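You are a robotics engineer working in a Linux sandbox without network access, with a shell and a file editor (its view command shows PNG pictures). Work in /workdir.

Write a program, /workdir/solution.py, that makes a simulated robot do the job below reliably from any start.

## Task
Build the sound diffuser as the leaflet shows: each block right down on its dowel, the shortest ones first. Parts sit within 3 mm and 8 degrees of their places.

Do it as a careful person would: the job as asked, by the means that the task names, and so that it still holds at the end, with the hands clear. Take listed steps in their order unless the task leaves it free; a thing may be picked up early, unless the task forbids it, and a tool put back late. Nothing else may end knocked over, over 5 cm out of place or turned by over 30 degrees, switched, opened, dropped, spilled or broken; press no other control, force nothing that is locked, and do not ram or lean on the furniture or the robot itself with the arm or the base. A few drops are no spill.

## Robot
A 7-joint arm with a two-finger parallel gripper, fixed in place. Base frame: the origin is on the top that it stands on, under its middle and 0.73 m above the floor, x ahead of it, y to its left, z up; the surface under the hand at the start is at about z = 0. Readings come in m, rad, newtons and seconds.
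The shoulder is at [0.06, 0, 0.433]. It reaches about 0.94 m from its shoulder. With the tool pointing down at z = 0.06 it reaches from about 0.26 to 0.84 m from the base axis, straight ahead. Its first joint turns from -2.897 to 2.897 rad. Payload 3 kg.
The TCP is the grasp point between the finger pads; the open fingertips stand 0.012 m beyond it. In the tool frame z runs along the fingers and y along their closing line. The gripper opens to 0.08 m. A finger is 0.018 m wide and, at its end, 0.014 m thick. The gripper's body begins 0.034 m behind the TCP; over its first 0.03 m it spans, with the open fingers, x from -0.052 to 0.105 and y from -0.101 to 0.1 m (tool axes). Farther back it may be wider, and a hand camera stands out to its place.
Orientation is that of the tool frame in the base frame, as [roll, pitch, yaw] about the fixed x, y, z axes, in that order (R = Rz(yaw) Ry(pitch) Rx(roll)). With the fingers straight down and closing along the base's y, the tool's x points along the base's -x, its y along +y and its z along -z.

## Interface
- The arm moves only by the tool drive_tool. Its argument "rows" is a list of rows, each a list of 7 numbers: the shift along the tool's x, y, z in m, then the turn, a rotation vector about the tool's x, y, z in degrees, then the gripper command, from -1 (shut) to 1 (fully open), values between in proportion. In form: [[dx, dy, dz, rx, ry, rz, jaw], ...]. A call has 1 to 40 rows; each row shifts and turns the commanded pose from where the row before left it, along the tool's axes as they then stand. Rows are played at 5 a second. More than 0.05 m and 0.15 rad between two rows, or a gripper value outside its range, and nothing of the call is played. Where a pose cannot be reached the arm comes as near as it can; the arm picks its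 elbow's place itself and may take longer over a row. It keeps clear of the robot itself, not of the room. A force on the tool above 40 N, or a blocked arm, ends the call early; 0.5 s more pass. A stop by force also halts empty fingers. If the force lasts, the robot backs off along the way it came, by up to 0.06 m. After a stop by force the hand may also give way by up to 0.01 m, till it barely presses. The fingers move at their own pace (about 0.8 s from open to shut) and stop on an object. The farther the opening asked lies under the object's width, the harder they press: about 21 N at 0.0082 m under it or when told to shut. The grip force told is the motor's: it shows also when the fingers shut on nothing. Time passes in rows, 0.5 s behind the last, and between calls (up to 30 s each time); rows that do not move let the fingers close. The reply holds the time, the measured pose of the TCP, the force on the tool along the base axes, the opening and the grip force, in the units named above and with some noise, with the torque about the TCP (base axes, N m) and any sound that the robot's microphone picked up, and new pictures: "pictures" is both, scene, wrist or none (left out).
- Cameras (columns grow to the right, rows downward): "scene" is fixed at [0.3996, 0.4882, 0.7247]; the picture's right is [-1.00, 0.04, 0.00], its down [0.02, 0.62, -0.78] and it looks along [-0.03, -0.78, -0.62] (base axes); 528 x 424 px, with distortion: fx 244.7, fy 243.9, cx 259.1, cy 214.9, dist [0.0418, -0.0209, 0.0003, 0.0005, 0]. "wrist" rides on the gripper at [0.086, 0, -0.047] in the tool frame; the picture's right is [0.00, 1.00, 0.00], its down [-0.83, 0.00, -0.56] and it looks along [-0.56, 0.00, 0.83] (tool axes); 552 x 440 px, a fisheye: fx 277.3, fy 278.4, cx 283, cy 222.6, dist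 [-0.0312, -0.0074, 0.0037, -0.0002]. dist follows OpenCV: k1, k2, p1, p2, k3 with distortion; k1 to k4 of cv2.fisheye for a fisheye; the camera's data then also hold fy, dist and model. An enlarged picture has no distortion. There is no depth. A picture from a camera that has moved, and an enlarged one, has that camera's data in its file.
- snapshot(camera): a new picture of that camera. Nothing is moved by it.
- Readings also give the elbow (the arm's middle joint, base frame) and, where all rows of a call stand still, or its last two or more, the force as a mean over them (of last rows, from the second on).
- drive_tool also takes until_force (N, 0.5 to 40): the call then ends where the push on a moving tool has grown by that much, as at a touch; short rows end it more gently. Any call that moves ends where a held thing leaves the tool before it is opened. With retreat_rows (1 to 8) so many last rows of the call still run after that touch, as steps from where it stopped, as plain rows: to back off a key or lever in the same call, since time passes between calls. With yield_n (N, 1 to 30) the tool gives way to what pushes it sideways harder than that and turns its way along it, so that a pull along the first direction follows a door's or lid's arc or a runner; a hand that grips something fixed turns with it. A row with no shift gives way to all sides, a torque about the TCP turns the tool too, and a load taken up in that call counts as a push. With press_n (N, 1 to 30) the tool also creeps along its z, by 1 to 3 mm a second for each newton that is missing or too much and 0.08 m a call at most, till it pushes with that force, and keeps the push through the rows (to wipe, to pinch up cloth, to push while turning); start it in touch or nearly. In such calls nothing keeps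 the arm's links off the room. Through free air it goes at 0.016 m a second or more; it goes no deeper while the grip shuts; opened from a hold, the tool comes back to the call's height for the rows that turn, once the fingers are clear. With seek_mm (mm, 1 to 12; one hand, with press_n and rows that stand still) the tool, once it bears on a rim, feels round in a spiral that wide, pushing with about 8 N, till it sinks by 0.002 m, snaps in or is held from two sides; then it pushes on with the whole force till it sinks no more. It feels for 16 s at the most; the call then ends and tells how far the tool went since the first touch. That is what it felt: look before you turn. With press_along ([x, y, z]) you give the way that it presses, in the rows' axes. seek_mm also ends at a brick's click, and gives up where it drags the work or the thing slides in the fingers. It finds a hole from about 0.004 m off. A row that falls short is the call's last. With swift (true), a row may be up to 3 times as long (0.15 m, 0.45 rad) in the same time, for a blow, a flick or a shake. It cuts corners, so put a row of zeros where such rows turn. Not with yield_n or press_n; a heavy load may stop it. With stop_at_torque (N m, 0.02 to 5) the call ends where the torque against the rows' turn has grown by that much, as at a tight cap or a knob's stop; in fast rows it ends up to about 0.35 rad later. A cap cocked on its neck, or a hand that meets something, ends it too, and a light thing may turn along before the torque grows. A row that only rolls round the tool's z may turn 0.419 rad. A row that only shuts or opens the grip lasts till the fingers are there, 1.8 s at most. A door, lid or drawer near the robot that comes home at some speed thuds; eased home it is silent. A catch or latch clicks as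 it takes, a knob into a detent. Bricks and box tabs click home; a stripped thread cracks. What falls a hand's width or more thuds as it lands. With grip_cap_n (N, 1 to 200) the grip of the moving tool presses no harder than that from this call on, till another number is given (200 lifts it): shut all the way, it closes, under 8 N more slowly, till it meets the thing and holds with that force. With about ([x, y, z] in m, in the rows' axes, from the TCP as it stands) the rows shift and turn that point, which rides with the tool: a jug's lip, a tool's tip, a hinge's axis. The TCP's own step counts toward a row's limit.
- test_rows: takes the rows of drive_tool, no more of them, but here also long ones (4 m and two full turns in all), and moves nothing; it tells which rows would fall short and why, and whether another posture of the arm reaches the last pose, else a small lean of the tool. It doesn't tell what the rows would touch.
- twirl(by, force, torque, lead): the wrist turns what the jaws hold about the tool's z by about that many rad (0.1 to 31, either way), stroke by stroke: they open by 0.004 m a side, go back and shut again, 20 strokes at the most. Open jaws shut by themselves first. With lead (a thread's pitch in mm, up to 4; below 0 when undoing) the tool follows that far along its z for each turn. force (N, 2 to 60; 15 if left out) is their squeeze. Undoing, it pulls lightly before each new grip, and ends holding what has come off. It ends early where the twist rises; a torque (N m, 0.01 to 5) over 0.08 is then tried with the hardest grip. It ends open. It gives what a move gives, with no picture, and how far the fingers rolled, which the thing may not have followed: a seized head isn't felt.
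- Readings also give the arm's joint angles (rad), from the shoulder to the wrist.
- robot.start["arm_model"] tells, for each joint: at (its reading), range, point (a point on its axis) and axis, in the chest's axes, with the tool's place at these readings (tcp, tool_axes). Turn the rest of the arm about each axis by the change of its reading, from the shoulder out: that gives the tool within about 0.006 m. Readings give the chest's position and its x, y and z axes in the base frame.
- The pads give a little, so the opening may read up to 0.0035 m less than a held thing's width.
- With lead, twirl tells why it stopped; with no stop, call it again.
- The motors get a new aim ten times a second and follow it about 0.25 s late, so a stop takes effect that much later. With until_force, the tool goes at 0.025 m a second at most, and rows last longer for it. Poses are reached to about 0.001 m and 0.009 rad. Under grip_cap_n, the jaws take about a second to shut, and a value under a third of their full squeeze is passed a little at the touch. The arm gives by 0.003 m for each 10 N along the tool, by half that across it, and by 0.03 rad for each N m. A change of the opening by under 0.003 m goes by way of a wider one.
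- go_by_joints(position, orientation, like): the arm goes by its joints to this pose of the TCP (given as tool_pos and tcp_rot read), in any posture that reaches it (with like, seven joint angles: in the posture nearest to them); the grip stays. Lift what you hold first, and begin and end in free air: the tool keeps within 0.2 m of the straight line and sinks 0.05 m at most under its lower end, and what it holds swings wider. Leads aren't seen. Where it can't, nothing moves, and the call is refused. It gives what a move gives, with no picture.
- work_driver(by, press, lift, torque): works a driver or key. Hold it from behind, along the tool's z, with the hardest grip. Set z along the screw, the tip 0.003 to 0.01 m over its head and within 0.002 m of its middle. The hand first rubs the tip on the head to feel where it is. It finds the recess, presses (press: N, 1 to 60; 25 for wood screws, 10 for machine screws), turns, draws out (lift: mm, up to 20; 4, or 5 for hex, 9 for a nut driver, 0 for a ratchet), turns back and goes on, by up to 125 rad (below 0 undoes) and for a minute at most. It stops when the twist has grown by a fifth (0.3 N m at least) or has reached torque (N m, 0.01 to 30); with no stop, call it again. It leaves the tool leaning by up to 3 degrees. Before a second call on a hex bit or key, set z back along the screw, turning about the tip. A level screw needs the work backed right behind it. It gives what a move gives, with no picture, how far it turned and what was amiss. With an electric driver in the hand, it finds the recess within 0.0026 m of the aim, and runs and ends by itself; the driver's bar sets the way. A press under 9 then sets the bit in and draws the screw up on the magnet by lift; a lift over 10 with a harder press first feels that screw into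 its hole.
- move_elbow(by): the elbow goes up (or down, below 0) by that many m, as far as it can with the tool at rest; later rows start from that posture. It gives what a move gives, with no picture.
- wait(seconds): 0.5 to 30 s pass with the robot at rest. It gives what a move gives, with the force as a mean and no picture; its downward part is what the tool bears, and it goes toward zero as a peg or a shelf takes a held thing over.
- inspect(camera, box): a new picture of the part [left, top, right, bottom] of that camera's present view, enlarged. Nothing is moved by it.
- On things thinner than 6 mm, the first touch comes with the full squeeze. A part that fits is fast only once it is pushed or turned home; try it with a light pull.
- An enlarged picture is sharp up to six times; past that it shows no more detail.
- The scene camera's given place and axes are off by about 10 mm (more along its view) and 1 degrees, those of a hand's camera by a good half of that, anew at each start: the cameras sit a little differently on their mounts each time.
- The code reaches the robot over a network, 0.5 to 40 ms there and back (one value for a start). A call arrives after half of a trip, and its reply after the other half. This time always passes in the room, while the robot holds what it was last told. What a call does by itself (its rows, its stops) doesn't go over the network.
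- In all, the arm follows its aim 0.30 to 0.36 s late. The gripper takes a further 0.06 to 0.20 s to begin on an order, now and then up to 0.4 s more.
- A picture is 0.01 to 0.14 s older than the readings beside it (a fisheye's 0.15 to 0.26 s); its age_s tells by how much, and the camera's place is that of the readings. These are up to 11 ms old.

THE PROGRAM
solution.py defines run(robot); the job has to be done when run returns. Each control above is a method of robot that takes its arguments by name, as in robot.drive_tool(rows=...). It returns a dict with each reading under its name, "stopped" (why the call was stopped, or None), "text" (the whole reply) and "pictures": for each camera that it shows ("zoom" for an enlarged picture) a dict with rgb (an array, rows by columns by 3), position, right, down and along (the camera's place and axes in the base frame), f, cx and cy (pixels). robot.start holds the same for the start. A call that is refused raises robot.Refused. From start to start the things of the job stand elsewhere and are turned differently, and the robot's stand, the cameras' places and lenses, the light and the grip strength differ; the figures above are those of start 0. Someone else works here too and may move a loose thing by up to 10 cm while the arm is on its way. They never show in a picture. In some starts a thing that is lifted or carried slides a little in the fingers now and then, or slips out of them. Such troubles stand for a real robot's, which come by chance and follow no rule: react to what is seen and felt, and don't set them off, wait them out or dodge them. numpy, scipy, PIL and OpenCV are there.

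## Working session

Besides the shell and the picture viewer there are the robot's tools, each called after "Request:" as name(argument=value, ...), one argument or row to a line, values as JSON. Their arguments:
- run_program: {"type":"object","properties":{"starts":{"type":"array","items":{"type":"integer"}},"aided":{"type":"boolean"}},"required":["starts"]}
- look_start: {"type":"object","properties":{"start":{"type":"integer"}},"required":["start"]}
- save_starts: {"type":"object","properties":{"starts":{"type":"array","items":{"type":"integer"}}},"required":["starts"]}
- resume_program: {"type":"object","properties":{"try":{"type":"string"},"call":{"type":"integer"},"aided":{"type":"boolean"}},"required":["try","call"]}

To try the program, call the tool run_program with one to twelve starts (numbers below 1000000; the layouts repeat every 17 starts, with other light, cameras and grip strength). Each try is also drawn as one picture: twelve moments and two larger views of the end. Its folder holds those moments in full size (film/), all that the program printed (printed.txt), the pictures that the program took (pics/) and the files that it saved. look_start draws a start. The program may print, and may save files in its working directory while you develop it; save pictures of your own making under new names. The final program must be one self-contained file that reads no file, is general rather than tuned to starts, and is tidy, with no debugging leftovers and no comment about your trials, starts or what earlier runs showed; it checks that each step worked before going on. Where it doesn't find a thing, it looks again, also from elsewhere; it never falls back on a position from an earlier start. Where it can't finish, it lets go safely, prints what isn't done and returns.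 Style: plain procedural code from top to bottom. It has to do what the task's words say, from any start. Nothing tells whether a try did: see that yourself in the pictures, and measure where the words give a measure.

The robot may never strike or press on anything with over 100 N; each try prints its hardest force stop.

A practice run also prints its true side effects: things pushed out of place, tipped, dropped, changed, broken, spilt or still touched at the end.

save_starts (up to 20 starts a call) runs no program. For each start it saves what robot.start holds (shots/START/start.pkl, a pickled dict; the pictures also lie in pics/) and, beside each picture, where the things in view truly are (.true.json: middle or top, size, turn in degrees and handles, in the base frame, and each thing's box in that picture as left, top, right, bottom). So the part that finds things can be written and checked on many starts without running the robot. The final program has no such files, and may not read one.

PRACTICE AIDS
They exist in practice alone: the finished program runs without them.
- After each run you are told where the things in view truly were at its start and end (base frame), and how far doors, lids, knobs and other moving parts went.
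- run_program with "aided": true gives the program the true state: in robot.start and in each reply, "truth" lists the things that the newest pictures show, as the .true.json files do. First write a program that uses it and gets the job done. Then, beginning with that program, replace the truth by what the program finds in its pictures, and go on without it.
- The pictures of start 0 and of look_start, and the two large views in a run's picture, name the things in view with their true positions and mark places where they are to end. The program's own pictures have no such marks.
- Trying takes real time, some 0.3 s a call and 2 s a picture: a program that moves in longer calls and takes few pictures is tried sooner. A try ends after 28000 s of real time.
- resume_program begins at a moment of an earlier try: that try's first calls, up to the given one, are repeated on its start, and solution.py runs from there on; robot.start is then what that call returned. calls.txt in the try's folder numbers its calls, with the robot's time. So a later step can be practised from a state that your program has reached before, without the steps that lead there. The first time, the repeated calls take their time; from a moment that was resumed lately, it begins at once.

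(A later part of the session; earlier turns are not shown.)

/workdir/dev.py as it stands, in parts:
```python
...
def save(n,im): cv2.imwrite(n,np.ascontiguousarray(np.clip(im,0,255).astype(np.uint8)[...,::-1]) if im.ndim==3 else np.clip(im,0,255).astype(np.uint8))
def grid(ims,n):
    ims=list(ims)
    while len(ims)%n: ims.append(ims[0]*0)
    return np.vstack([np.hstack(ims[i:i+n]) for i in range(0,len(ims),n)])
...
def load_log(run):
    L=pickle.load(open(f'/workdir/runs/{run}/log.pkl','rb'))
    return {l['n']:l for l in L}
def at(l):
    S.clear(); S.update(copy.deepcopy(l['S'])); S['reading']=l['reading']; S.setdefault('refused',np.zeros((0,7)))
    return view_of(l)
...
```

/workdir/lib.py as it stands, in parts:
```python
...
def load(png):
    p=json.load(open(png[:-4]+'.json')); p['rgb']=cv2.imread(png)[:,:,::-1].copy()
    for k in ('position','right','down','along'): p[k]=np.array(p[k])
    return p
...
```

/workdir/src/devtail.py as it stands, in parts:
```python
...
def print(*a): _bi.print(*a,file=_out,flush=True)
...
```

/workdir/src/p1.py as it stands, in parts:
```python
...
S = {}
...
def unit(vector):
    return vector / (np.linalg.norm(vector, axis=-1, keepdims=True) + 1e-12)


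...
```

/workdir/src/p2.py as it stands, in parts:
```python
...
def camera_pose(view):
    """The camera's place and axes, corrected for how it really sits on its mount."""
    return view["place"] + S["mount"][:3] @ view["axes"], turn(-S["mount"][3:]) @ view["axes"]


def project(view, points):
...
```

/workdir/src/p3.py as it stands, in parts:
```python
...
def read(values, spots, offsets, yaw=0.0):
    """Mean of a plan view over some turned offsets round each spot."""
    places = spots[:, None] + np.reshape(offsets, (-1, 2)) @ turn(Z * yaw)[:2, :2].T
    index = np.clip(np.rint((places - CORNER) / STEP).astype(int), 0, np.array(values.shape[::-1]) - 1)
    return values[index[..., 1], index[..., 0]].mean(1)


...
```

```bash
cd /workdir && cat src/p3.py
```

```text
# ---------------------------------------------------------------- finding things

# Colours as warmth, tint and brightness against the grey of the robot's stand: mean and spread, lit and shaded.
COLOUR_AXES = np.array([[0.45, 0.44, -0.89], [0.89, -1.34, 0.45], [0.33, 0.33, 0.33]], np.float32)
COLOURS = {
    "cream": [(0.18, -0.026, 1.12, 0.045, 0.010, 0.17), (0.33, -0.013, 0.24, 0.055, 0.011, 0.26),
              (0.46, -0.036, -0.35, 0.084, 0.033, 0.21)],
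    "teal": [(-0.18, -0.499, 0.11, 0.097, 0.095, 0.54), (0.04, -0.425, -0.77, 0.187, 0.078, 0.33)],
    "orange": [(0.99, 0.101, 0.41, 0.098, 0.068, 0.36), (1.27, 0.134, -0.50, 0.127, 0.067, 0.41),
               (0.61, 0.165, 0.79, 0.132, 0.031, 0.20), (0.89, 0.217, -0.42, 0.126, 0.043, 0.27)],
    "brown": [(0.33, 0.160, -0.25, 0.077, 0.024, 0.28), (0.52, 0.164, -1.01, 0.136, 0.049, 0.24),
              (0.11, 0.103, 0.31, 0.050, 0.020, 0.25)],
    "dark": [(0.09, 0.028, -0.65, 0.074, 0.020, 0.22), (0.26, 0.035, -1.31, 0.111, 0.037, 0.24),
             (0.04, 0.007, -0.32, 0.032, 0.018, 0.21)],
    "pale": [(0.05, -0.042, 0.80, 0.028, 0.024, 0.21), (0.16, -0.003, -0.03, 0.035, 0.014, 0.23),
             (0.29, -0.006, -0.59, 0.058, 0.020, 0.21)],
    "wood": [(0.50, 0.063, 0.34, 0.075, 0.023, 0.40), (0.76, 0.060, -0.52, 0.084, 0.029, 0.29)]}
STEP = 0.002
CORNER = np.array([-0.45, -0.75])
GRID = CORNER + STEP * np.dstack(np.meshgrid(np.arange(650), np.arange(750)))


def tones(rgb):
    return np.log(rgb + 6) @ COLOUR_AXES.T


def measure_grey(views):
    """Takes the colour of the robot's own stand as the reference for the light and the camera."""
    x, y = np.meshgrid(np.linspace(-0.03, 0.13, 12), [-0.12, -0.11, 0.11, 0.12])
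    points = np.stack([x, y, np.full_like(x, 0.1)], -1)
    found = []
    for view in views:
        pixels = project(view, points)
        keep = in_picture(view, pixels) & ~crosses(camera_pose(view)[0], points, STAND[1:])
        found.append(tones(sample(view["rgb"], pixels))[keep])
    S["grey"] = np.median(np.concatenate(found), 0)


def colour_shares(view):
    """For each colour, a picture of how likely each pixel shows it."""
    if "shares" not in view:
        tone = cv2.split(tones(view["smooth"]) - S["grey"])
        shares = {name: 0 for name in COLOURS}
        for name, rows in COLOURS.items():
            for row in rows:
                distance = sum(cv2.pow((tone[i] - row[i]) / row[3 + i], 2) for i in range(3))
                shares[name] += cv2.pow(6 / (6 + distance), 5)
        total = sum(shares.values()) + 0.002
        view["shares"] = {name: share / total for name, share in shares.items()}
    return view["shares"]


def hidden_pixels(view, boxes, above):
    """The pixels that are covered by what those boxes have above a given height."""
    mask = np.zeros(view["rgb"].shape[:2], np.float32)
    eye, axes = camera_pose(view)
    cube = np.stack(np.meshgrid(*[np.linspace(-1, 1, 5)] * 3), -1).reshape(-1, 3)
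    for part in boxes:
        points = part[0] + (cube * part[4]) @ part[1:4]
        if points[:, 2].max() > above + 0.006:
            points[:, 2] = np.maximum(points[:, 2], above)
            points = points[unit(points - eye) @ axes[2] > 0.1]
            if len(points):
                cv2.fillConvexPoly(mask, cv2.convexHull(np.int32(np.round(project(view, points)))), 1)
    return mask


def plan_view(views, z, names, things=()):
    """The level plane at height z, seen from above: colour shares, and edges as strength and doubled angle."""
    total = np.full(GRID.shape[:2], 0.15, np.float32)
    maps = {name: np.zeros(total.shape, np.complex64 if name == "edge" else np.float32) for name in names}
    points = np.insert(GRID[2::5, 2::5], 2, z, -1)
    for view in views:
        pixels = project(view, points)
        weight = in_picture(view, pixels) * np.clip(unit(camera_pose(view)[0] - points)[..., 2] * 2.5 - 1.1, 0, 1)
        if not weight.any():
            continue
        left, top, wide, high = cv2.boundingRect(np.uint8(weight > 0))
        pixels, weight = (cv2.resize(np.float32(part[top:top + high, left:left + wide]), None, fx=5, fy=5)
                          for part in (pixels, weight))
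        window = np.s_[5 * top:5 * (top + high), 5 * left:5 * (left + wide)]
        weight *= 1 - sample(hidden_pixels(view, shades(view, things), z), pixels)
        total[window] += weight
        for name in names:
            if name == "edge":
                level = cv2.log(sample(view["smooth"], pixels) + 12)
                slope = cv2.Sobel(level, cv2.CV_32F, 1, 0) + 1j * cv2.Sobel(level, cv2.CV_32F, 0, 1)
                edge = sum(slope[..., channel] ** 2 for channel in range(3))
                maps[name][window] += weight * edge / (np.abs(edge) + 0.25)
            else:
                maps[name][window] += weight * sample(colour_shares(view)[name], pixels)
    return {name: values / total for name, values in maps.items()}


def read(values, spots, offsets, yaw=0.0):
    """Mean of a plan view over some turned offsets round each spot."""
    places = spots[:, None] + np.reshape(offsets, (-1, 2)) @ turn(Z * yaw)[:2, :2].T
    index = np.clip(np.rint((places - CORNER) / STEP).astype(int), 0, np.array(values.shape[::-1]) - 1)
    return values[index[..., 1], index[..., 0]].mean(1)


def lattice(xs, ys):
    return np.dstack(np.meshgrid(xs, ys)).reshape(-1, 2)


def rim_strength(edges, spots, half, yaw):
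    """How well the four sides of a rectangle round each spot lie on edges."""
    along = np.linspace(-0.8, 0.8, 7)
    sides = [sign * (read(edges, spots, lattice(*line) * half, yaw) * np.exp(-2j * yaw)).real
             for end in (-1, 1) for sign, line in ((1, ([end], along)), (-1, (along, [end])))]
    return np.sqrt(np.clip(sides, 0, 1) + 0.02).mean(0) ** 2


def peaks(spots, yaws, scores, count, apart):
    """The best spots that lie well apart, each with its best turn and its score."""
    best = scores.max(0, initial=0)
    found = []
    while len(found) < count and best.max(initial=0) > 0:
        index = best.argmax()
        found.append((spots[index], yaws[scores[:, index].argmax()], best[index]))
        best[np.linalg.norm(spots - spots[index], axis=1) < apart] = 0
    return found


def colour_match(views, thing, things):
    """Share of a block's visible surface that has its colour, and how many points of it were in sight."""
    half = body_boxes(thing["kind"])[0, 4]
    face = lattice([-0.7, 0, 0.7], [-0.7, 0, 0.7])
    local = np.concatenate([np.insert(face, axis, end, 1) for axis in range(3) for end in (-1, 1)])
    points = thing["p"] + (local * half) @ thing["R"].T
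    normals = np.trunc(local) @ thing["R"].T
    found = [np.zeros(0)]
    for view in views:
        eye, _ = camera_pose(view)
        pixels = project(view, points)
        keep = in_picture(view, pixels) & ((unit(eye - points) * normals).sum(1) > 0.3)
        keep &= ~crosses(eye, points, shades(view, things, thing))
        found.append(sample(colour_shares(view)[thing["kind"]], pixels[None])[0, keep])
    found = np.concatenate(found)
    return found.sum() / max(len(found), 1), len(found)


def read_map(views, leaflet):
    """The colour that the leaflet's map gives each cell, and the cell with the white dot."""
    patch = np.insert(lattice([-0.003, 0, 0.003], [-0.003, 0, 0.003]), 2, 0, 1)
    pattern, warmth = {}, {}
    for cell in np.ndindex(4, 4):
        points = leaflet["p"] + (cell_place(cell) * MAP_SIDE / 4.1 / PITCH + patch) @ leaflet["R"].T
        votes, warm = dict.fromkeys([*HEIGHT, "pale"], 0.0), []
        for view in views:
            eye, pixels = camera_pose(view)[0], project(view, points)
            clear = in_picture(view, pixels).all() and not crosses(eye, points, shades(view, [])).any()
            if clear and unit(eye - points[0]) @ leaflet["R"][:, 2] > 0.4:
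                warm.append(tones(sample(view["rgb"], pixels[None]))[..., 0].mean())
                for name in votes:
                    votes[name] += sample(colour_shares(view)[name], pixels[None]).mean()
        votes["cream"] += votes.pop("pale")
        pattern[cell] = max(votes, key=votes.get)
        if votes[pattern[cell]] <= 0.25 * len(warm):
            return None, None
        if pattern[cell] == "cream":
            warmth[cell] = np.median(warm)
    dot = min(warmth, key=warmth.get, default=None)
    return {cell: kind for cell, kind in pattern.items() if cell != dot}, dot


def find_leaflet(views):
    """The leaflet, by its square map of coloured cells on white paper."""
    lean = turn(X * (np.pi / 2 - LEAFLET_LEAN))
    steps = np.array([-1.5, -0.5, 0.5, 1.5]) * MAP_SIDE / 4
    maps = [plan_view(views, MAP_HEIGHT + step * lean[2, 1], ["teal", "orange", "brown", "pale"]) for step in steps]
    vivid = [plan["teal"] + plan["orange"] + plan["brown"] for plan in maps]
    spots = GRID[::2, ::2][cv2.blur(vivid[1], (25, 25))[::2, ::2] > 0.15]
    yaws = np.radians(np.arange(0, 360, 5))
    scores = np.zeros((len(yaws), len(spots)))
    for index, yaw in enumerate(yaws):
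        for back, plan, colour in zip(steps * lean[1, 1], maps, vivid):
            paper = np.minimum(*(read(plan["pale"], spots, [side, back], yaw) for side in (-0.066, 0.066)))
            scores[index] += read(colour, spots, lattice(steps, [back]), yaw) * (0.1 + paper)
    found = [{"kind": "leaflet", "p": np.r_[spot, MAP_HEIGHT], "R": turn(Z * yaw) @ lean}
             for spot, yaw, _ in peaks(spots, yaws, scores, 5, 0.015)]
    for leaflet in found:
        fit(views, [leaflet], [], (6, 5, 4, 3))
        pattern, dot = read_map(views, leaflet)
        if dot and set(pattern.values()) == set(HEIGHT):
            return leaflet, pattern, dot
    raise Trouble("the leaflet's map was not found")


def find_plate(views, level, built):
    """The plate at a given level: a dark square with dowels, a white dot and the blocks built on it so far.

    Returns it with the cell that holds the dot."""
    top = level + PLATE_THICK
    plan = plan_view(views, top, ["pale", "dark"])
    tips = plan_view(views, top + DOWEL_HEIGHT * 0.7, ["wood"])["wood"] + plan["pale"]
    tips -= cv2.blur(tips, (20, 20))
    tops = {kind: plan_view(views, top + HEIGHT[kind], [kind])[kind] for kind in set(built.values())}
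    corners = lattice([-0.014, 0.014], [-0.014, 0.014])
    border = lattice(*[np.linspace(-1, 1, 7)] * 2)
    border = border[np.abs(border).max(1) == 1] * (PLATE_SIDE / 2 + 0.007)
    spots = GRID[::2, ::2][cv2.blur(plan["dark"], (80, 80))[::2, ::2] > (0.05 if built else 0.35)]
    yaws = np.radians(np.arange(0, 360 if built else 90, 3))
    scores = np.zeros((len(yaws), len(spots)))
    for index, yaw in enumerate(yaws):
        scores[index] = -6 * read(plan["dark"], spots, border, yaw)
        for cell in np.ndindex(4, 4):
            place = cell_place(cell)[:2]
            if cell in built:
                scores[index] += 2 * read(tops[built[cell]], spots, place + corners, yaw)
            else:
                scores[index] += read(plan["dark"], spots, place + corners, yaw) + read(tips, spots, place, yaw)
    for spot, yaw, _ in peaks(spots, yaws, scores, 1, 0.1):
        disc = lattice([-0.006, 0.006], [-0.006, 0.006])
        white = {cell: read(plan["pale"], spot[None], cell_place(cell)[:2] + disc, yaw)[0] for cell in np.ndindex(4, 4)}
        return {"kind": "plate", "p": np.r_[spot, top], "R": turn(Z * yaw)}, max(white, key=white.get)
    raise Trouble("the plate was not found")


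def align_plate(plate, dot):
    """Turns the plate's frame by right angles till the dot, seen in the given cell, is in the leaflet's."""
    for quarter in range(4):
        spin = turn(Z * quarter * np.pi / 2)
        if np.allclose(spin @ cell_place(S["dot"]), cell_place(dot)):
            plate["R"] = plate["R"] @ spin
            return
    raise Trouble("the plate's dot is not where the leaflet has it")


def heading(R):
    return np.arctan2(R[1, 0], R[0, 0])


def find_jig(views, plate):
    """The board under the plate, which runs along one of the plate's sides: x along it, y away from the robot."""
    wood = plan_view(views, BOARD[2], ["wood"])["wood"]
    ends = lattice([-0.14, -0.12, 0.12, 0.14], [-0.06, 0, 0.06])
    yaws = heading(plate["R"]) + np.array([0, np.pi / 2])
    yaw = max(yaws, key=lambda yaw: read(wood, plate["p"][None, :2], ends, yaw)[0])
    return np.r_[plate["p"][:2], 0], turn(Z * (yaw + np.pi * (turn(Z * yaw)[:, 1] @ plate["p"] < 0)))


def off_board(spots):
    """How far each spot is outside the board; below zero on it."""
    p, R = S["jig"]
    return (np.abs((spots[..., :2] - p[:2]) @ R[:2, :2]) - BOARD[:2] / 2).max(-1)


def find_desk(views):
    """The desk's near and far corner in the jig's frame, from the first long edges round the board."""
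    p, R = S["jig"]
    edges = cv2.blur((plan_view(views, 0, ["edge"], S["things"])["edge"] * np.exp(-2j * heading(R))).real, (3, 3))
    corners = np.zeros((2, 2))
    for end, axis in np.ndindex(2, 2):
        steps = (2 * end - 1) * (BOARD[axis] / 2 + np.arange(0.03, 0.4, STEP))
        line = np.insert(np.linspace(*[(-0.3, 0.1), (-0.55, 0.55)][axis], 60)[:, None], axis, 0, 1)
        strength = read((edges * (1 - 2 * axis)).clip(0), p[:2] + np.outer(steps, R[:2, axis]), line, heading(R))
        if strength.max() < 0.1:
            raise Trouble("the desk's edges were not found")
        corners[end, axis] = steps[np.argmax(strength > 0.6 * strength.max())]
    return corners


def block_guesses(views, kind, things):
    """Likely poses of standing blocks of one colour, from their top faces."""
    half, high, yaws = SIDE / 2, HEIGHT[kind], np.radians(np.arange(0, 90, 6))
    guesses = []
    for level in (BOARD[2], 0):
        plan = plan_view(views, level + high, [kind, "edge"], things)
        spots = GRID[cv2.blur(plan[kind], (13, 13)) > 0.45]
        spots = spots[off_board(spots) < 0.005 if level else off_board(spots) > -0.005]
        inside = lattice([-0.7, 0, 0.7], [-0.7, 0, 0.7]) * half
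        edges = cv2.blur(plan["edge"].real, (2, 2)) + 1j * cv2.blur(plan["edge"].imag, (2, 2))
        scores = np.array([read(plan[kind], spots, inside, yaw) * rim_strength(edges, spots, half, yaw)
                           for yaw in yaws])
        for spot, yaw, score in peaks(spots, yaws, scores, 8, 0.012):
            guesses.append({"kind": kind, "p": np.r_[spot, level + high / 2], "R": turn(Z * yaw), "score": score})
    return sorted(guesses, key=lambda guess: -guess["score"])


def least_gap(block, things):
    """A block's gap to the nearest thing, or to the desk, the jig or the robot's stand."""
    pose = body_boxes(block["kind"]), block["p"][None], block["R"][None]
    solids = np.concatenate([STAND, *(solid(thing) for thing in things if thing is not block)])
    from_room = max(clearance(*pose, room())[0], 0) if from_desk_edge(block["p"]) > 0 else 1
    return min(clearance(*pose, solids)[0], from_room)


def is_block(views, guess, things, enough):
    """Whether a guess agrees with the edges and colours seen, rests on something and is in no other thing's place."""
    share, points = colour_match(views, guess, things)
    return guess["agrees"] > enough and share > 0.6 and points >= 12 and -0.003 < least_gap(guess, things) < 0.004


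def missing(kind):
    return list(S["pattern"].values()).count(kind) - sum(thing["kind"] == kind for thing in S["things"])


def find_standing(views, kind, enough):
    """Adds the standing blocks of one colour to the things."""
    things = S["things"]
    for guess in block_guesses(views, kind, things)[:12]:
        if missing(kind) and guess["score"] > 0.12 and least_gap(guess, things) > -0.003:
            fit(views, [guess], things, (4, 3, 2))
            if is_block(views, guess, things, enough):
                things.append(guess)


def suitable_pixels(view, kind, things):
    """How well each pixel suits a block of one colour that is not among the things; middling where they may hide it."""
    alike = np.concatenate([grown(solid(thing), 0.002) for thing in things if thing["kind"] in (kind, "leaflet")])
    share = np.minimum(colour_shares(view)[kind], 1 - 0.5 * hidden_pixels(view, alike, -1))
    standing = [thing for thing in things if thing["kind"] != "plate"]
    return np.maximum(share, 0.4 * hidden_pixels(view, shades(view, standing), -1))


def suitability(views, images, points):
    """For rows of points, how well they suit in all views together."""
    total = 0
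    for view, image in zip(views, images):
        pixels = project(view, points)
        total = total + np.where(in_picture(view, pixels), sample(image, pixels), 0.4)
    return (total / len(views) * (points[..., 2] > 0)).mean(-1)


def fit_silhouettes(views, images, kind, start):
    """The pose near a point in which a block keeps best within its colour in all views, by random search."""
    random = S["random"]
    rim = np.array([point for point in np.ndindex(3, 3, 3) if point.count(1) < 2]) - 1
    rim = rim * body_boxes(kind)[0, 4] * 0.93
    p, R = start + random.normal(0, 0.014, (4000, 3)), Rotation.from_quat(random.normal(0, 1, (4000, 4))).as_matrix()
    for scale in np.geomspace(1, 0.08, 12):
        best = np.argsort(-suitability(views, images, p[:, None] + rim @ R.swapaxes(1, 2)))[:60]
        found, best = (p[best[0]], R[best[0]]), np.repeat(best, 12)
        p = p[best] + random.normal(0, 0.008 * scale, (len(best), 3))
        R = turn(random.normal(0, 0.25 * scale, (len(best), 3))) @ R[best]
    return found


def levelled(thing, levels):
    """The thing laid exactly flat on one of some levels, if it nearly lies so."""
    half, rising = body_boxes(thing["kind"])[0, [0, 4]], np.abs(thing["R"][2]).argmax()
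    up = thing["R"][:, rising] * np.sign(thing["R"][2, rising])
    for level in levels:
        z = level + half[1, rising] - half[0, rising]
        if up[2] > np.cos(0.06) and abs(thing["p"][2] - z) < 0.003:
            return dict(thing, p=np.r_[thing["p"][:2], z], R=turn(np.cross(up, Z)) @ thing["R"])
    return None


def find_fallen(views, kind, enough):
    """Adds blocks of one colour to the things, however they lie."""
    things = S["things"]
    images = [suitable_pixels(view, kind, things) for view in views]
    points = np.array([np.insert(GRID[::6, ::6].reshape(-1, 2), 2, z, 1) for z in np.arange(0.02, 0.2, 0.015)])
    soft = [cv2.blur(image, (15, 15)) for image in images]
    scores = np.concatenate([suitability(views, soft, level[:, None]) for level in points])
    for start, _, _ in peaks(points.reshape(-1, 3), [0], np.where(scores > 0.55, scores, 0)[None], 5, 0.04):
        if missing(kind) and point_gaps(start, np.concatenate([solid(thing) for thing in things])).min() > 0:
            p, R = fit_silhouettes(views, images, kind, start)
            guesses = [{"kind": kind, "p": p, "R": np.roll(R, shift, 1), "hole unseen": True} for shift in range(3)]
            for guess in guesses:
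                fit(views, [guess], things, (10, 8, 5, 3, 2, 2), FREE)
            guess = max(guesses, key=lambda guess: guess["agrees"])
            guess = levelled(guess, (0, BOARD[2], S["plate"]["p"][2])) or guess
            fit(views, [guess], things, (3, 2))
            if is_block(views, guess, things, enough):
                things.append(guess)


def find_hole(views, block):
    """Turns a block's frame so that its hole is towards -z, if either of its ends is in sight."""
    ring = np.array([turn(Z * angle)[:, 0] for angle in np.arange(12) * np.pi / 6])
    local = np.array([ring * 0.0022, ring * 0.009])
    shade = {}
    for end in (-1, 1):
        points = block["p"] + (local + Z * end * HEIGHT[block["kind"]] / 2) @ block["R"].T
        for view in views:
            eye, pixels = camera_pose(view)[0], project(view, points)
            facing = end * block["R"][:, 2] @ unit(eye - points[0, 0])
            clear = in_picture(view, pixels).all() and not crosses(eye, points, shades(view, S["things"], block)).any()
            if clear and facing > 0.45:
                middle, face = np.percentile(sample(view["smooth"], pixels).mean(-1), 35, 1)
                shade.setdefault(end, []).append(middle / face)
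    if shade:
        end = min(shade, key=lambda end: np.median(shade[end]))
        if np.median(shade[end]) > 0.82:
            end = -max(shade, key=lambda end: np.median(shade[end]))
        block["R"] = block["R"] @ turn(X * np.pi * (end > 0))
        block.pop("hole unseen", None)
```

```bash
cd /workdir && cat res1.py res2.py; echo ------; grep -n "out of reach\|fall short\|short by" runs/02[0-6]*/dev.txt | cut -c1-260 | head -30; echo; cat runs/026_start106/dev.txt | head -70 | cut -c1-200
```

```text
import pickle
L=pickle.load(open('/workdir/runs/024_start106/log.pkl','rb'))
l=[l for l in L if len(l['S']['built'])==6][0]
S.clear(); S.update(l['S']); S.update(robot=robot,reading=robot.start,held=None,jaw=-1.0,setbacks=1)
S['things']=[t for t in S['things'] if 'cell' in t or t['kind']!='teal']
S['doubt']=np.array([0.2,0.13,0.05])
print(S['built'])
back_off()
o=robot.test_rows(rows=[[0,0,0.05,0,0,0,0]]*8); print({k:v for k,v in o.items() if k not in('pictures',)})
print(build())
S.clear(); S.update(robot=robot,reading=robot.start,held=None,jaw=-1.0,setbacks=0,built={})
print(robot.start['text'])
for k in range(3):
    p,R=tool_pose()
    d=(-Z*0.002)@R
    rows=[[*d.tolist(),0,0,0,-1.0]]*5
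    print(robot.test_rows(rows=rows)['text'])
    S['reading']=robot.drive_tool(rows=rows,until_force=8); print(S['reading']['text'])
------
runs/021_start7/dev.txt:150:  #429 drive_tool z=0.1520 w=0.0000 F=[-0.3, 0.3, 0.4]:  [('out of reach, approached as far as the arm can', 'row 6 (row 6: joint 4 at its end (1 is at the shoulder); short by 0.004 m and 0.0 rad)')]
runs/025_start106/dev.txt:3:{'stopped': None, 'text': "would fall short: row 2, 3, 4, 5, 6, 7, 8 (row 2: the arm would meet the robot's body; short by 0.029 m and 0.0 rad; another posture of the arm reaches the last pose)", 'would fall short': "row 2, 3, 4, 5,
runs/025_start106/dev.txt:19:out of reach, approached as far as the arm can: row 7 (row 7: the arm would meet the robot's body; short by 0.003 m and 0.0 rad)
runs/025_start106/dev.txt:21:  #21 drive_tool z=0.0526 w=0.0798 F=[-0.8, 0.1, 0.1]:  [('out of reach, approached as far as the arm can', "row 7 (row 7: the arm would meet the robot's body; short by 0.003 m and 0.0 rad)")]
runs/025_start106/dev.txt:33:out of reach, approached as far as the arm can: row 1 (row 1: the arm would meet the robot's body; short by 0.005 m and 0.0 rad)
runs/025_start106/dev.txt:35:  #24 drive_tool z=0.0525 w=0.0693 F=[-0.6, -0.2, 0.4]:  [('out of reach, approached as far as the arm can', "row 1 (row 1: the arm would meet the robot's body; short by 0.005 m and 0.0 rad)")]

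taken
every row is in reach
t: 528.5
tool_pos: [0.213, 0.2535, 0.0997]
tcp_rot: [3.138, -1.041, -0.785]
force: [-1.1, 0.1, 0.0]
ft_torque: [0.0, -0.01, -0.01]
gripper_width: 0.0
finger_force: 33.2
joint angles: [2.391, 0.82, -0.757, 2.573, -0.182, 0.761, -0.593]
elbow: [-0.1016, 0.227, 0.6053]
joints allow a turn about the tool's z of: [0.175, -3.491]
chest position: [-0.0, 0.0, 0.4328]
chest axes: [[1.0, 0.0, 0.0], [0.0, 1.0, 0.0], [0.0, 0.0, 1.0]]
every row is in reach
t: 530.1
tool_pos: [0.2133, 0.2539, 0.0983]
tcp_rot: [3.138, -1.041, -0.785]
force: [0.0, 0.0, -0.2]
ft_torque: [0.02, -0.03, -0.01]
gripper_width: 0.0
finger_force: 33.4
joint angles: [2.388, 0.824, -0.754, 2.571, -0.18, 0.757, -0.593]
elbow: [-0.101, 0.2277, 0.599]
joints allow a turn about the tool's z of: [0.175, -2.793]
chest position: [-0.0, 0.0, 0.4328]
chest axes: [[1.0, 0.0, 0.0], [0.0, 1.0, 0.0], [0.0, 0.0, 1.0]]
every row is in reach
t: 531.7
tool_pos: [0.2133, 0.2539, 0.0983]
tcp_rot: [3.138, -1.041, -0.785]
force: [0.5, 0.0, 0.3]
ft_torque: [-0.04, 0.01, 0.0]
gripper_width: 0.0
finger_force: 32.9
joint angles: [2.388, 0.824, -0.754, 2.571, -0.18, 0.757, -0.593]
elbow: [-0.101, 0.2277, 0.599]
joints allow a turn about the tool's z of: [0.175, -2.793]
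chest position: [-0.0, 0.0, 0.4328]
chest axes: [[1.0, 0.0, 0.0], [0.0, 1.0, 0.0], [0.0, 0.0, 1.0]]
END #6 t=532
```

```bash
cd /workdir && ls runs/026_start106 runs/026_start106/film runs/025_start106/film | head -60; grep -n "offs\|lowered\|SEAT" runs/025_start106/dev.txt | tail -20 | cut -c1-200; grep -n "side effect\|true side" -A3 runs/025_start106/*.txt | head
```

```text
runs/025_start106/film:
00_0s.png
01_22s.png
02_61s.png
03_87s.png
04_112s.png
05_143s.png
06_196s.png
07_243s.png
08_304s.png
09_376s.png
10_495s.png
11_600s.png

runs/026_start106:
calls.txt
dev.txt
film
film.png
log.pkl
pics
printed.txt
solution.py

runs/026_start106/film:
00_370s.png
01_390s.png
02_390s.png
03_412s.png
04_434s.png
05_434s.png
06_458s.png
07_458s.png
08_483s.png
09_510s.png
10_510s.png
11_532s.png
55:#78 t=495 SEAT (3, 0)
58:  offs 37:0.5/0.3 37:0.5/0.4 37:0.5/0.4 37:0.5/0.4 37:0.5/0.4
59:  lowered False above 37.4 entry 30 off [ 0.41 -0.31]
62:  offs 37:1.2/0.2 36:0.4/0.2 36:0.4/0.2 36:0.4/0.2 36:0.4/0.2
63:  lowered False above 35.6 entry 30 off [-0.43  0.02]
66:  offs 37:0.9/0.3 37:0.9/0.3 37:0.9/0.3 37:0.9/0.3 37:0.9/0.3
67:  lowered False above 36.9 entry 30 off [-0.86  0.05]
70:  offs 37:0.5/0.2 35:0.4/0.5 35:0.4/0.5 35:0.4/0.5 34:1.4/0.5
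71:  lowered False above 34.1 entry 30 off [-1.13  0.78]
```

View /workdir/start0/pics/000_scene.png

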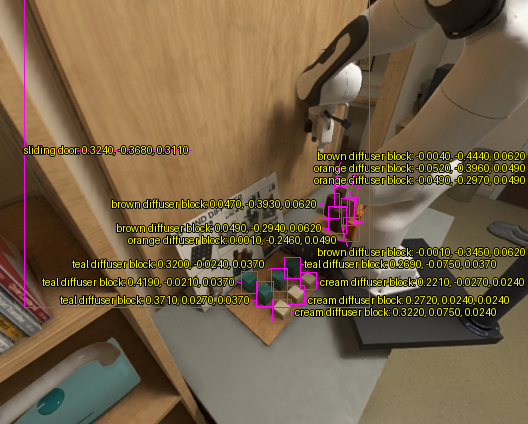

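View /workdir/runs/026_start106/film.png

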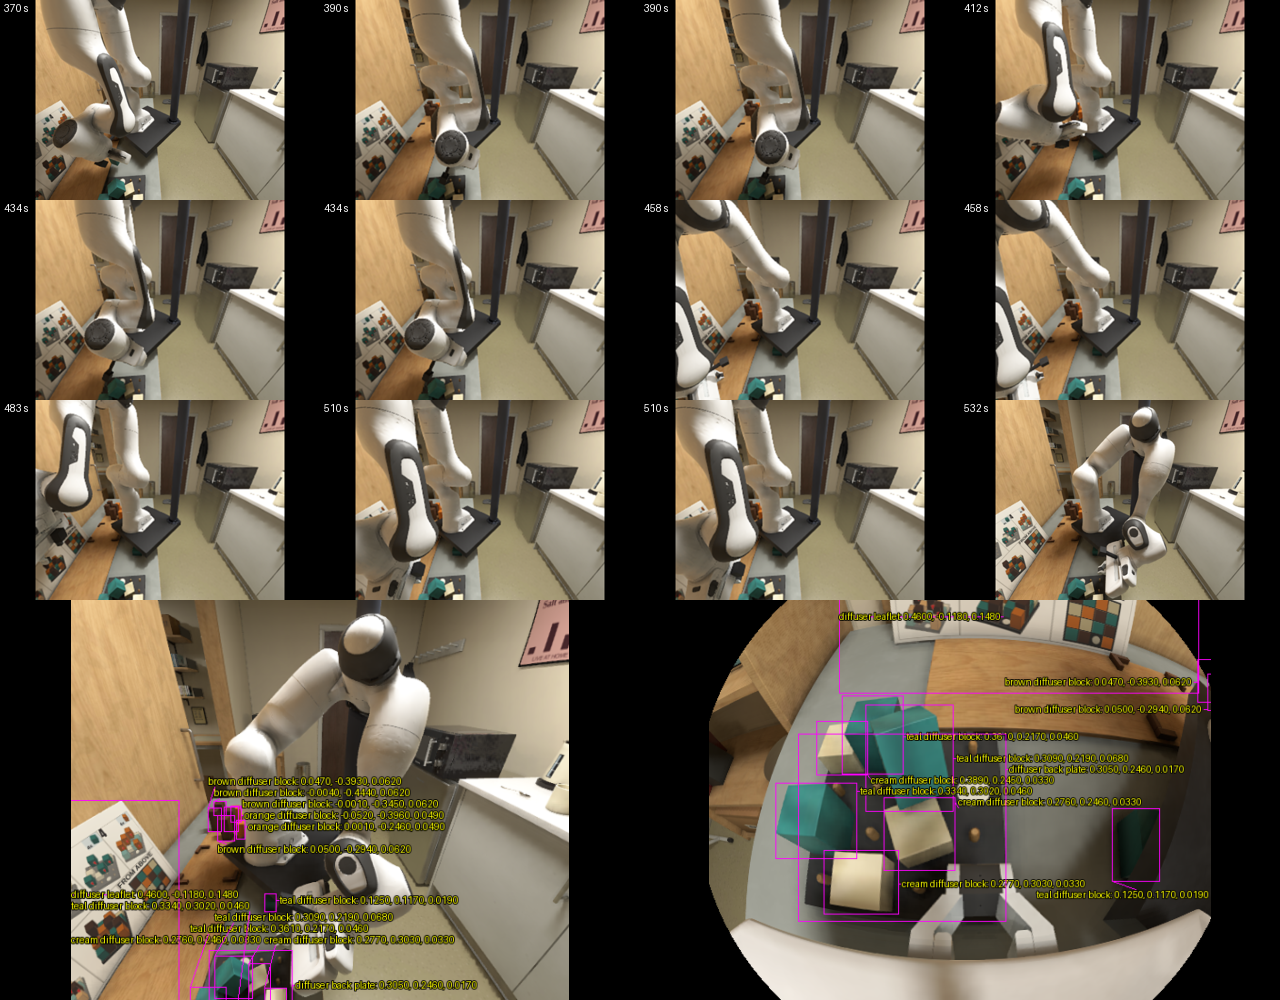

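```bash
cd /workdir && ls shots | head -30; ls shots/1 shots/1/pics; cat start0/pics/000_scene.json; ls runs/026_start106/pics | head; python - <<'E'
import cv2,glob,numpy as np
ims=[]
for s in sorted(glob.glob('shots/*/pics/000_scene.png'),key=lambda x:int(x.split('/')[1]))[:12]:
    im=cv2.imread(s); im=cv2.resize(im,(420,336)); cv2.putText(im,s.split('/')[1],(5,20),0,0.7,(0,255,0),2); ims.append(im)
cv2.imwrite('v/scenes.png',np.vstack([np.hstack(ims[i:i+4]) for i in range(0,12,4)]))
E
```

```text
0
1
10
11
12
13
14
15
16
2
3
4
5
6
7
8
9
shots/1:
pics
start.pkl

shots/1/pics:
000_scene.json
000_scene.png
000_scene.true.json
000_wrist.json
000_wrist.png
000_wrist.true.json
{"position": [0.3996, 0.4882, 0.7247], "right": [-0.9993, 0.0378, 0.0], "down": [0.0235, 0.6213, -0.7832], "along": [-0.0296, -0.7826, -0.6218], "f": 244.7, "cx": 259.1, "cy": 214.9, "fy": 243.9, "dist": [0.0418, -0.0209, 0.0003, 0.0005, 0], "model": "radial", "age_s": 0.087}384_wrist.json
384_wrist.png
```

View /workdir/v/scenes.png

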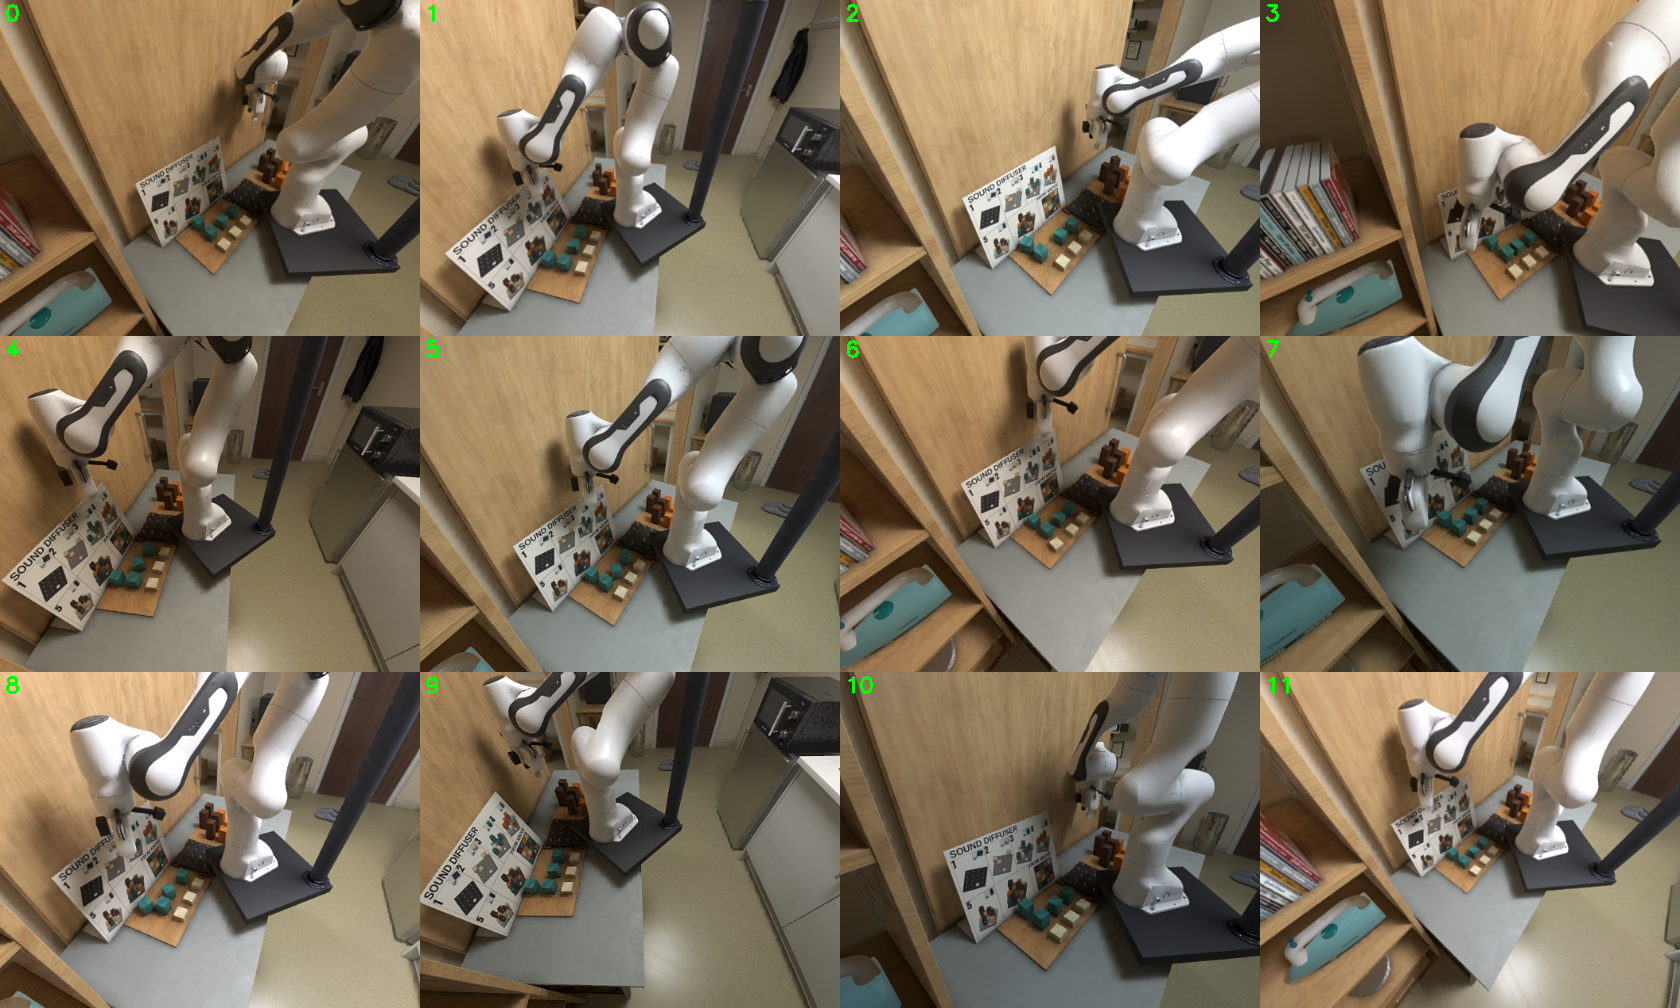

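```bash
cd /workdir && cat > t47.py <<'E'
import json,cv2,numpy as np
ims=[]
for s,px in ((1,(347,274)),(4,(333,240)),(9,(314,189)),(5,(431,303)),(8,(398,262))):
    c=json.load(open(f'shots/{s}/pics/000_scene.json'))
    K=np.array([[c['f'],0,c['cx']],[0,c['fy'],c['cy']],[0,0,1]]);A=np.array([c['right'],c['down'],c['along']]);e=np.array(c['position'])
    u=cv2.undistortPoints(np.float32([[px]]),K,np.array(c['dist']))[0,0]
    d=np.r_[u,1]@A; print(s,(e+d*(0.1-e[2])/d[2]).round(3))
    im=cv2.resize(cv2.imread(f'shots/{s}/pics/000_scene.png'),None,fx=1.5,fy=1.5)
    for z in np.arange(0.1,1.0,0.1):
        a=np.linspace(0,6.3,30); P=np.c_[-0.175+0.025*np.cos(a),0.09+0.025*np.sin(a),np.full(30,z)]
        uv=cv2.projectPoints((P-e)@A.T,np.zeros(3),np.zeros(3),K,np.array(c['dist']))[0][:,0]
        cv2.polylines(im,[np.int32(uv*1.5)],True,(0,255,0),1)
    ims.append(im)
cv2.imwrite('v/pole.png',np.vstack([np.hstack(ims[:2]),np.hstack(ims[2:4])]))
E
python t47.py
```

```text
1 [-0.189  0.159  0.1  ]
4 [-0.198  0.158  0.1  ]
9 [-0.176  0.183  0.1  ]
5 [-0.159  0.173  0.1  ]
8 [-0.164  0.164  0.1  ]
```

View /workdir/v/pole.png

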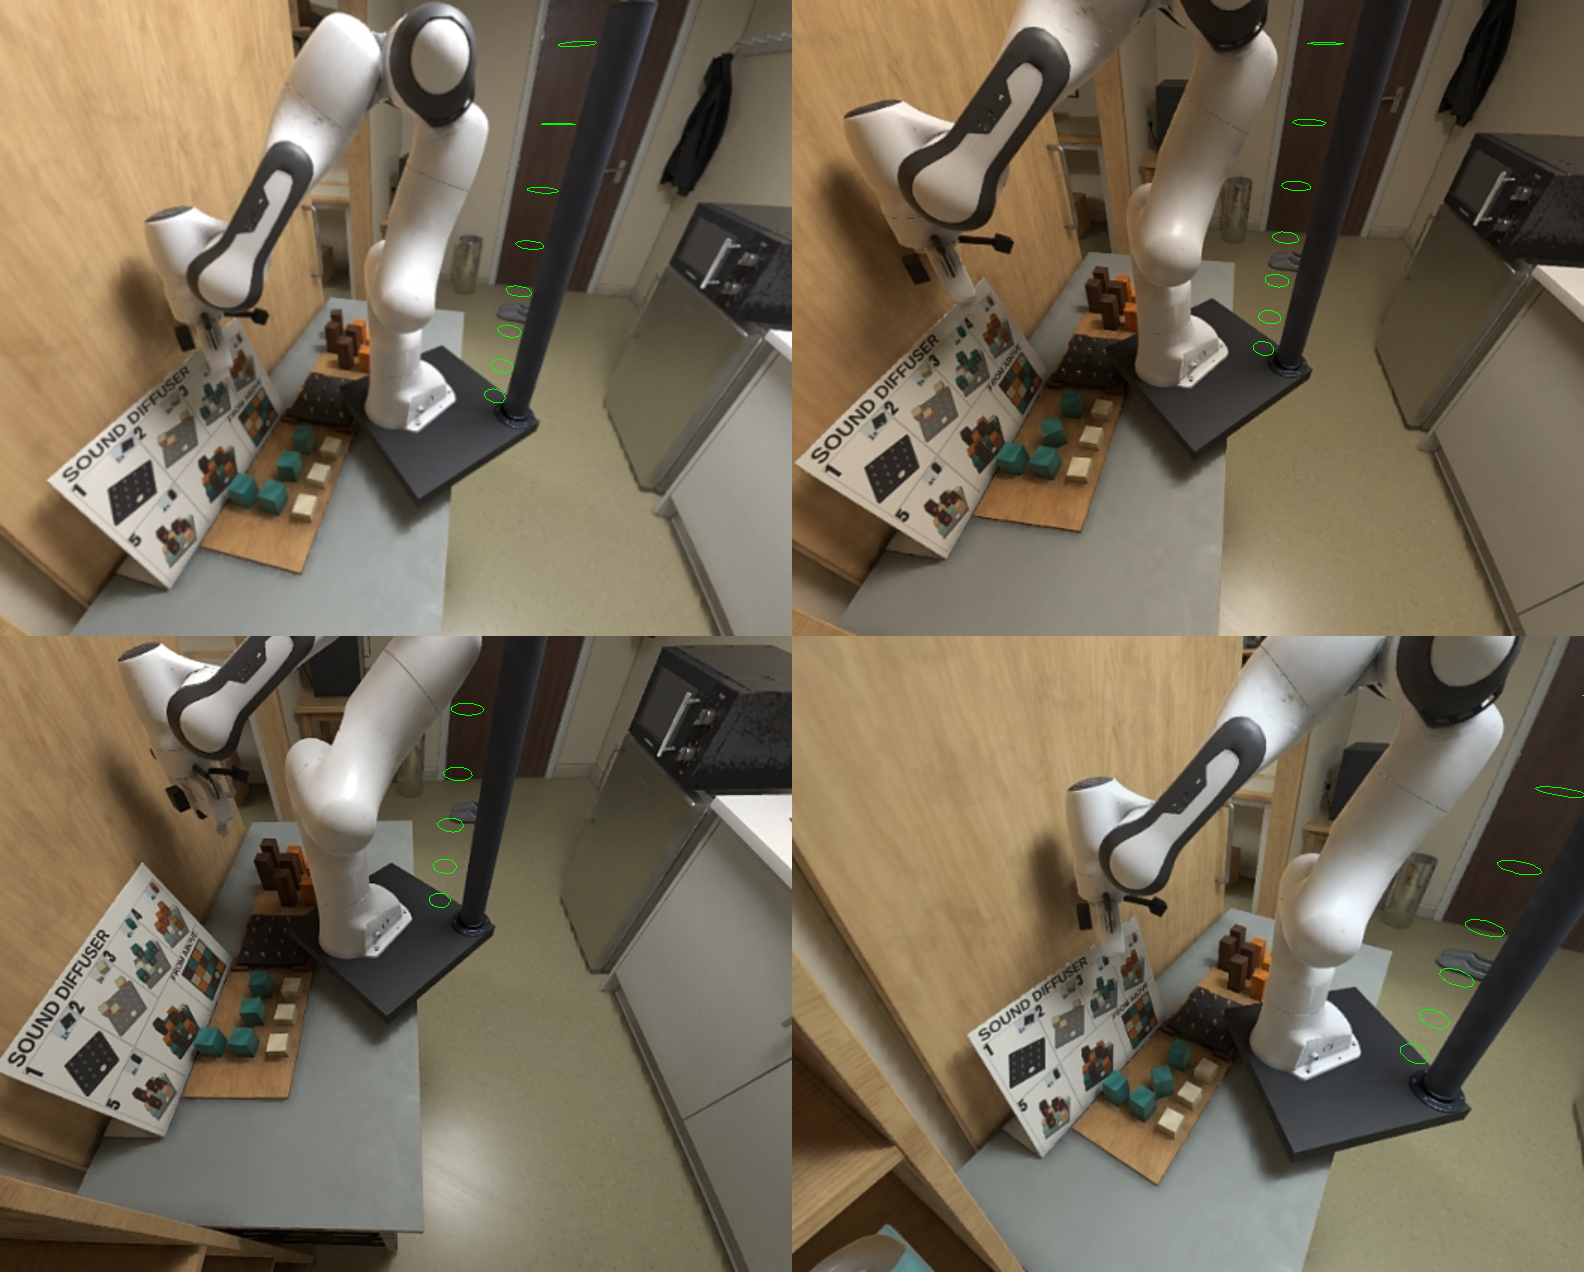

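```bash
cd /workdir && cat > t48.py <<'E'
import json,cv2,numpy as np
pts={1:[(420,497),(537,421),(442,347),(347,393)],4:[(1194-792,450),(1309-792,371),(1213-792,299),(1108-792,354)],9:[(387,1015-636),(493,927-636),(397,865-636),(290,925-636)],5:[(1292-792,1153-636),(1469-792,1107-636),(1354-792,988-636),(1228-792,1010-636)]}
for s,pp in pts.items():
    c=json.load(open(f'shots/{s}/pics/000_scene.json'))
    K=np.array([[c['f'],0,c['cx']],[0,c['fy'],c['cy']],[0,0,1]]);A=np.array([c['right'],c['down'],c['along']]);e=np.array(c['position'])
    out=[]
    for px in pp:
        u=cv2.undistortPoints(np.float32([[px]])/1.5,K,np.array(c['dist']))[0,0]
        d=np.r_[u,1]@A; out.append((e+d*(0.1-e[2])/d[2]).round(3)[:2].tolist())
    print(s,out)
E
python t48.py; python - <<'E'
PARTS=['p1','p2','p3','p4','p5','p6']
exec(open('/workdir/dev.py').read())
L=load_log('024_start106')
ims=[]
ks=sorted(L)
for n in ks:
    l=L[n]
    if l['S'].get('calibrated') is None: continue
    v=at(l)
    eye,ax=camera_pose(v)
    c=np.array([0.145,0.17,0.1])
    if unit(c-eye)@ax[2]>0.75 and len(ims)<40:
        ims.append((n,v,copy.deepcopy(S['mount'])))
print([i[0] for i in ims])
out=[]
for n,v,m in ims[:4]:
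    S['mount']=m
    im=cv2.resize(np.clip(v['rgb']*1.6,0,255).astype(np.uint8),None,fx=1.5,fy=1.5)
    for yy,col in ((0.13,(0,255,0)),(0.205,(255,0,255))):
        C=np.array([[-0.215,-0.13,0.1],[0.145,-0.13,0.1],[0.145,yy,0.1],[-0.215,yy,0.1],[-0.215,-0.13,0.1]])
        P=np.concatenate([np.linspace(a,b,40) for a,b in zip(C,C[1:])])
        for uv in project(v,P): cv2.circle(im,tuple(np.int32(uv*1.5)),1,col,-1)
    out.append(im)
save('/workdir/v/slab.png',grid(out,2))
E
```

```text
1 [[0.147, 0.205], [-0.196, 0.2], [-0.195, -0.145], [0.143, -0.118]]
4 [[0.139, 0.202], [-0.201, 0.206], [-0.217, -0.146], [0.142, -0.128]]
9 [[0.138, 0.229], [-0.192, 0.232], [-0.198, -0.078], [0.131, -0.094]]
5 [[0.155, 0.223], [-0.186, 0.213], [-0.172, -0.116], [0.152, -0.109]]
[19, 22, 25, 28, 39, 162, 255, 264, 551, 563, 569]
```

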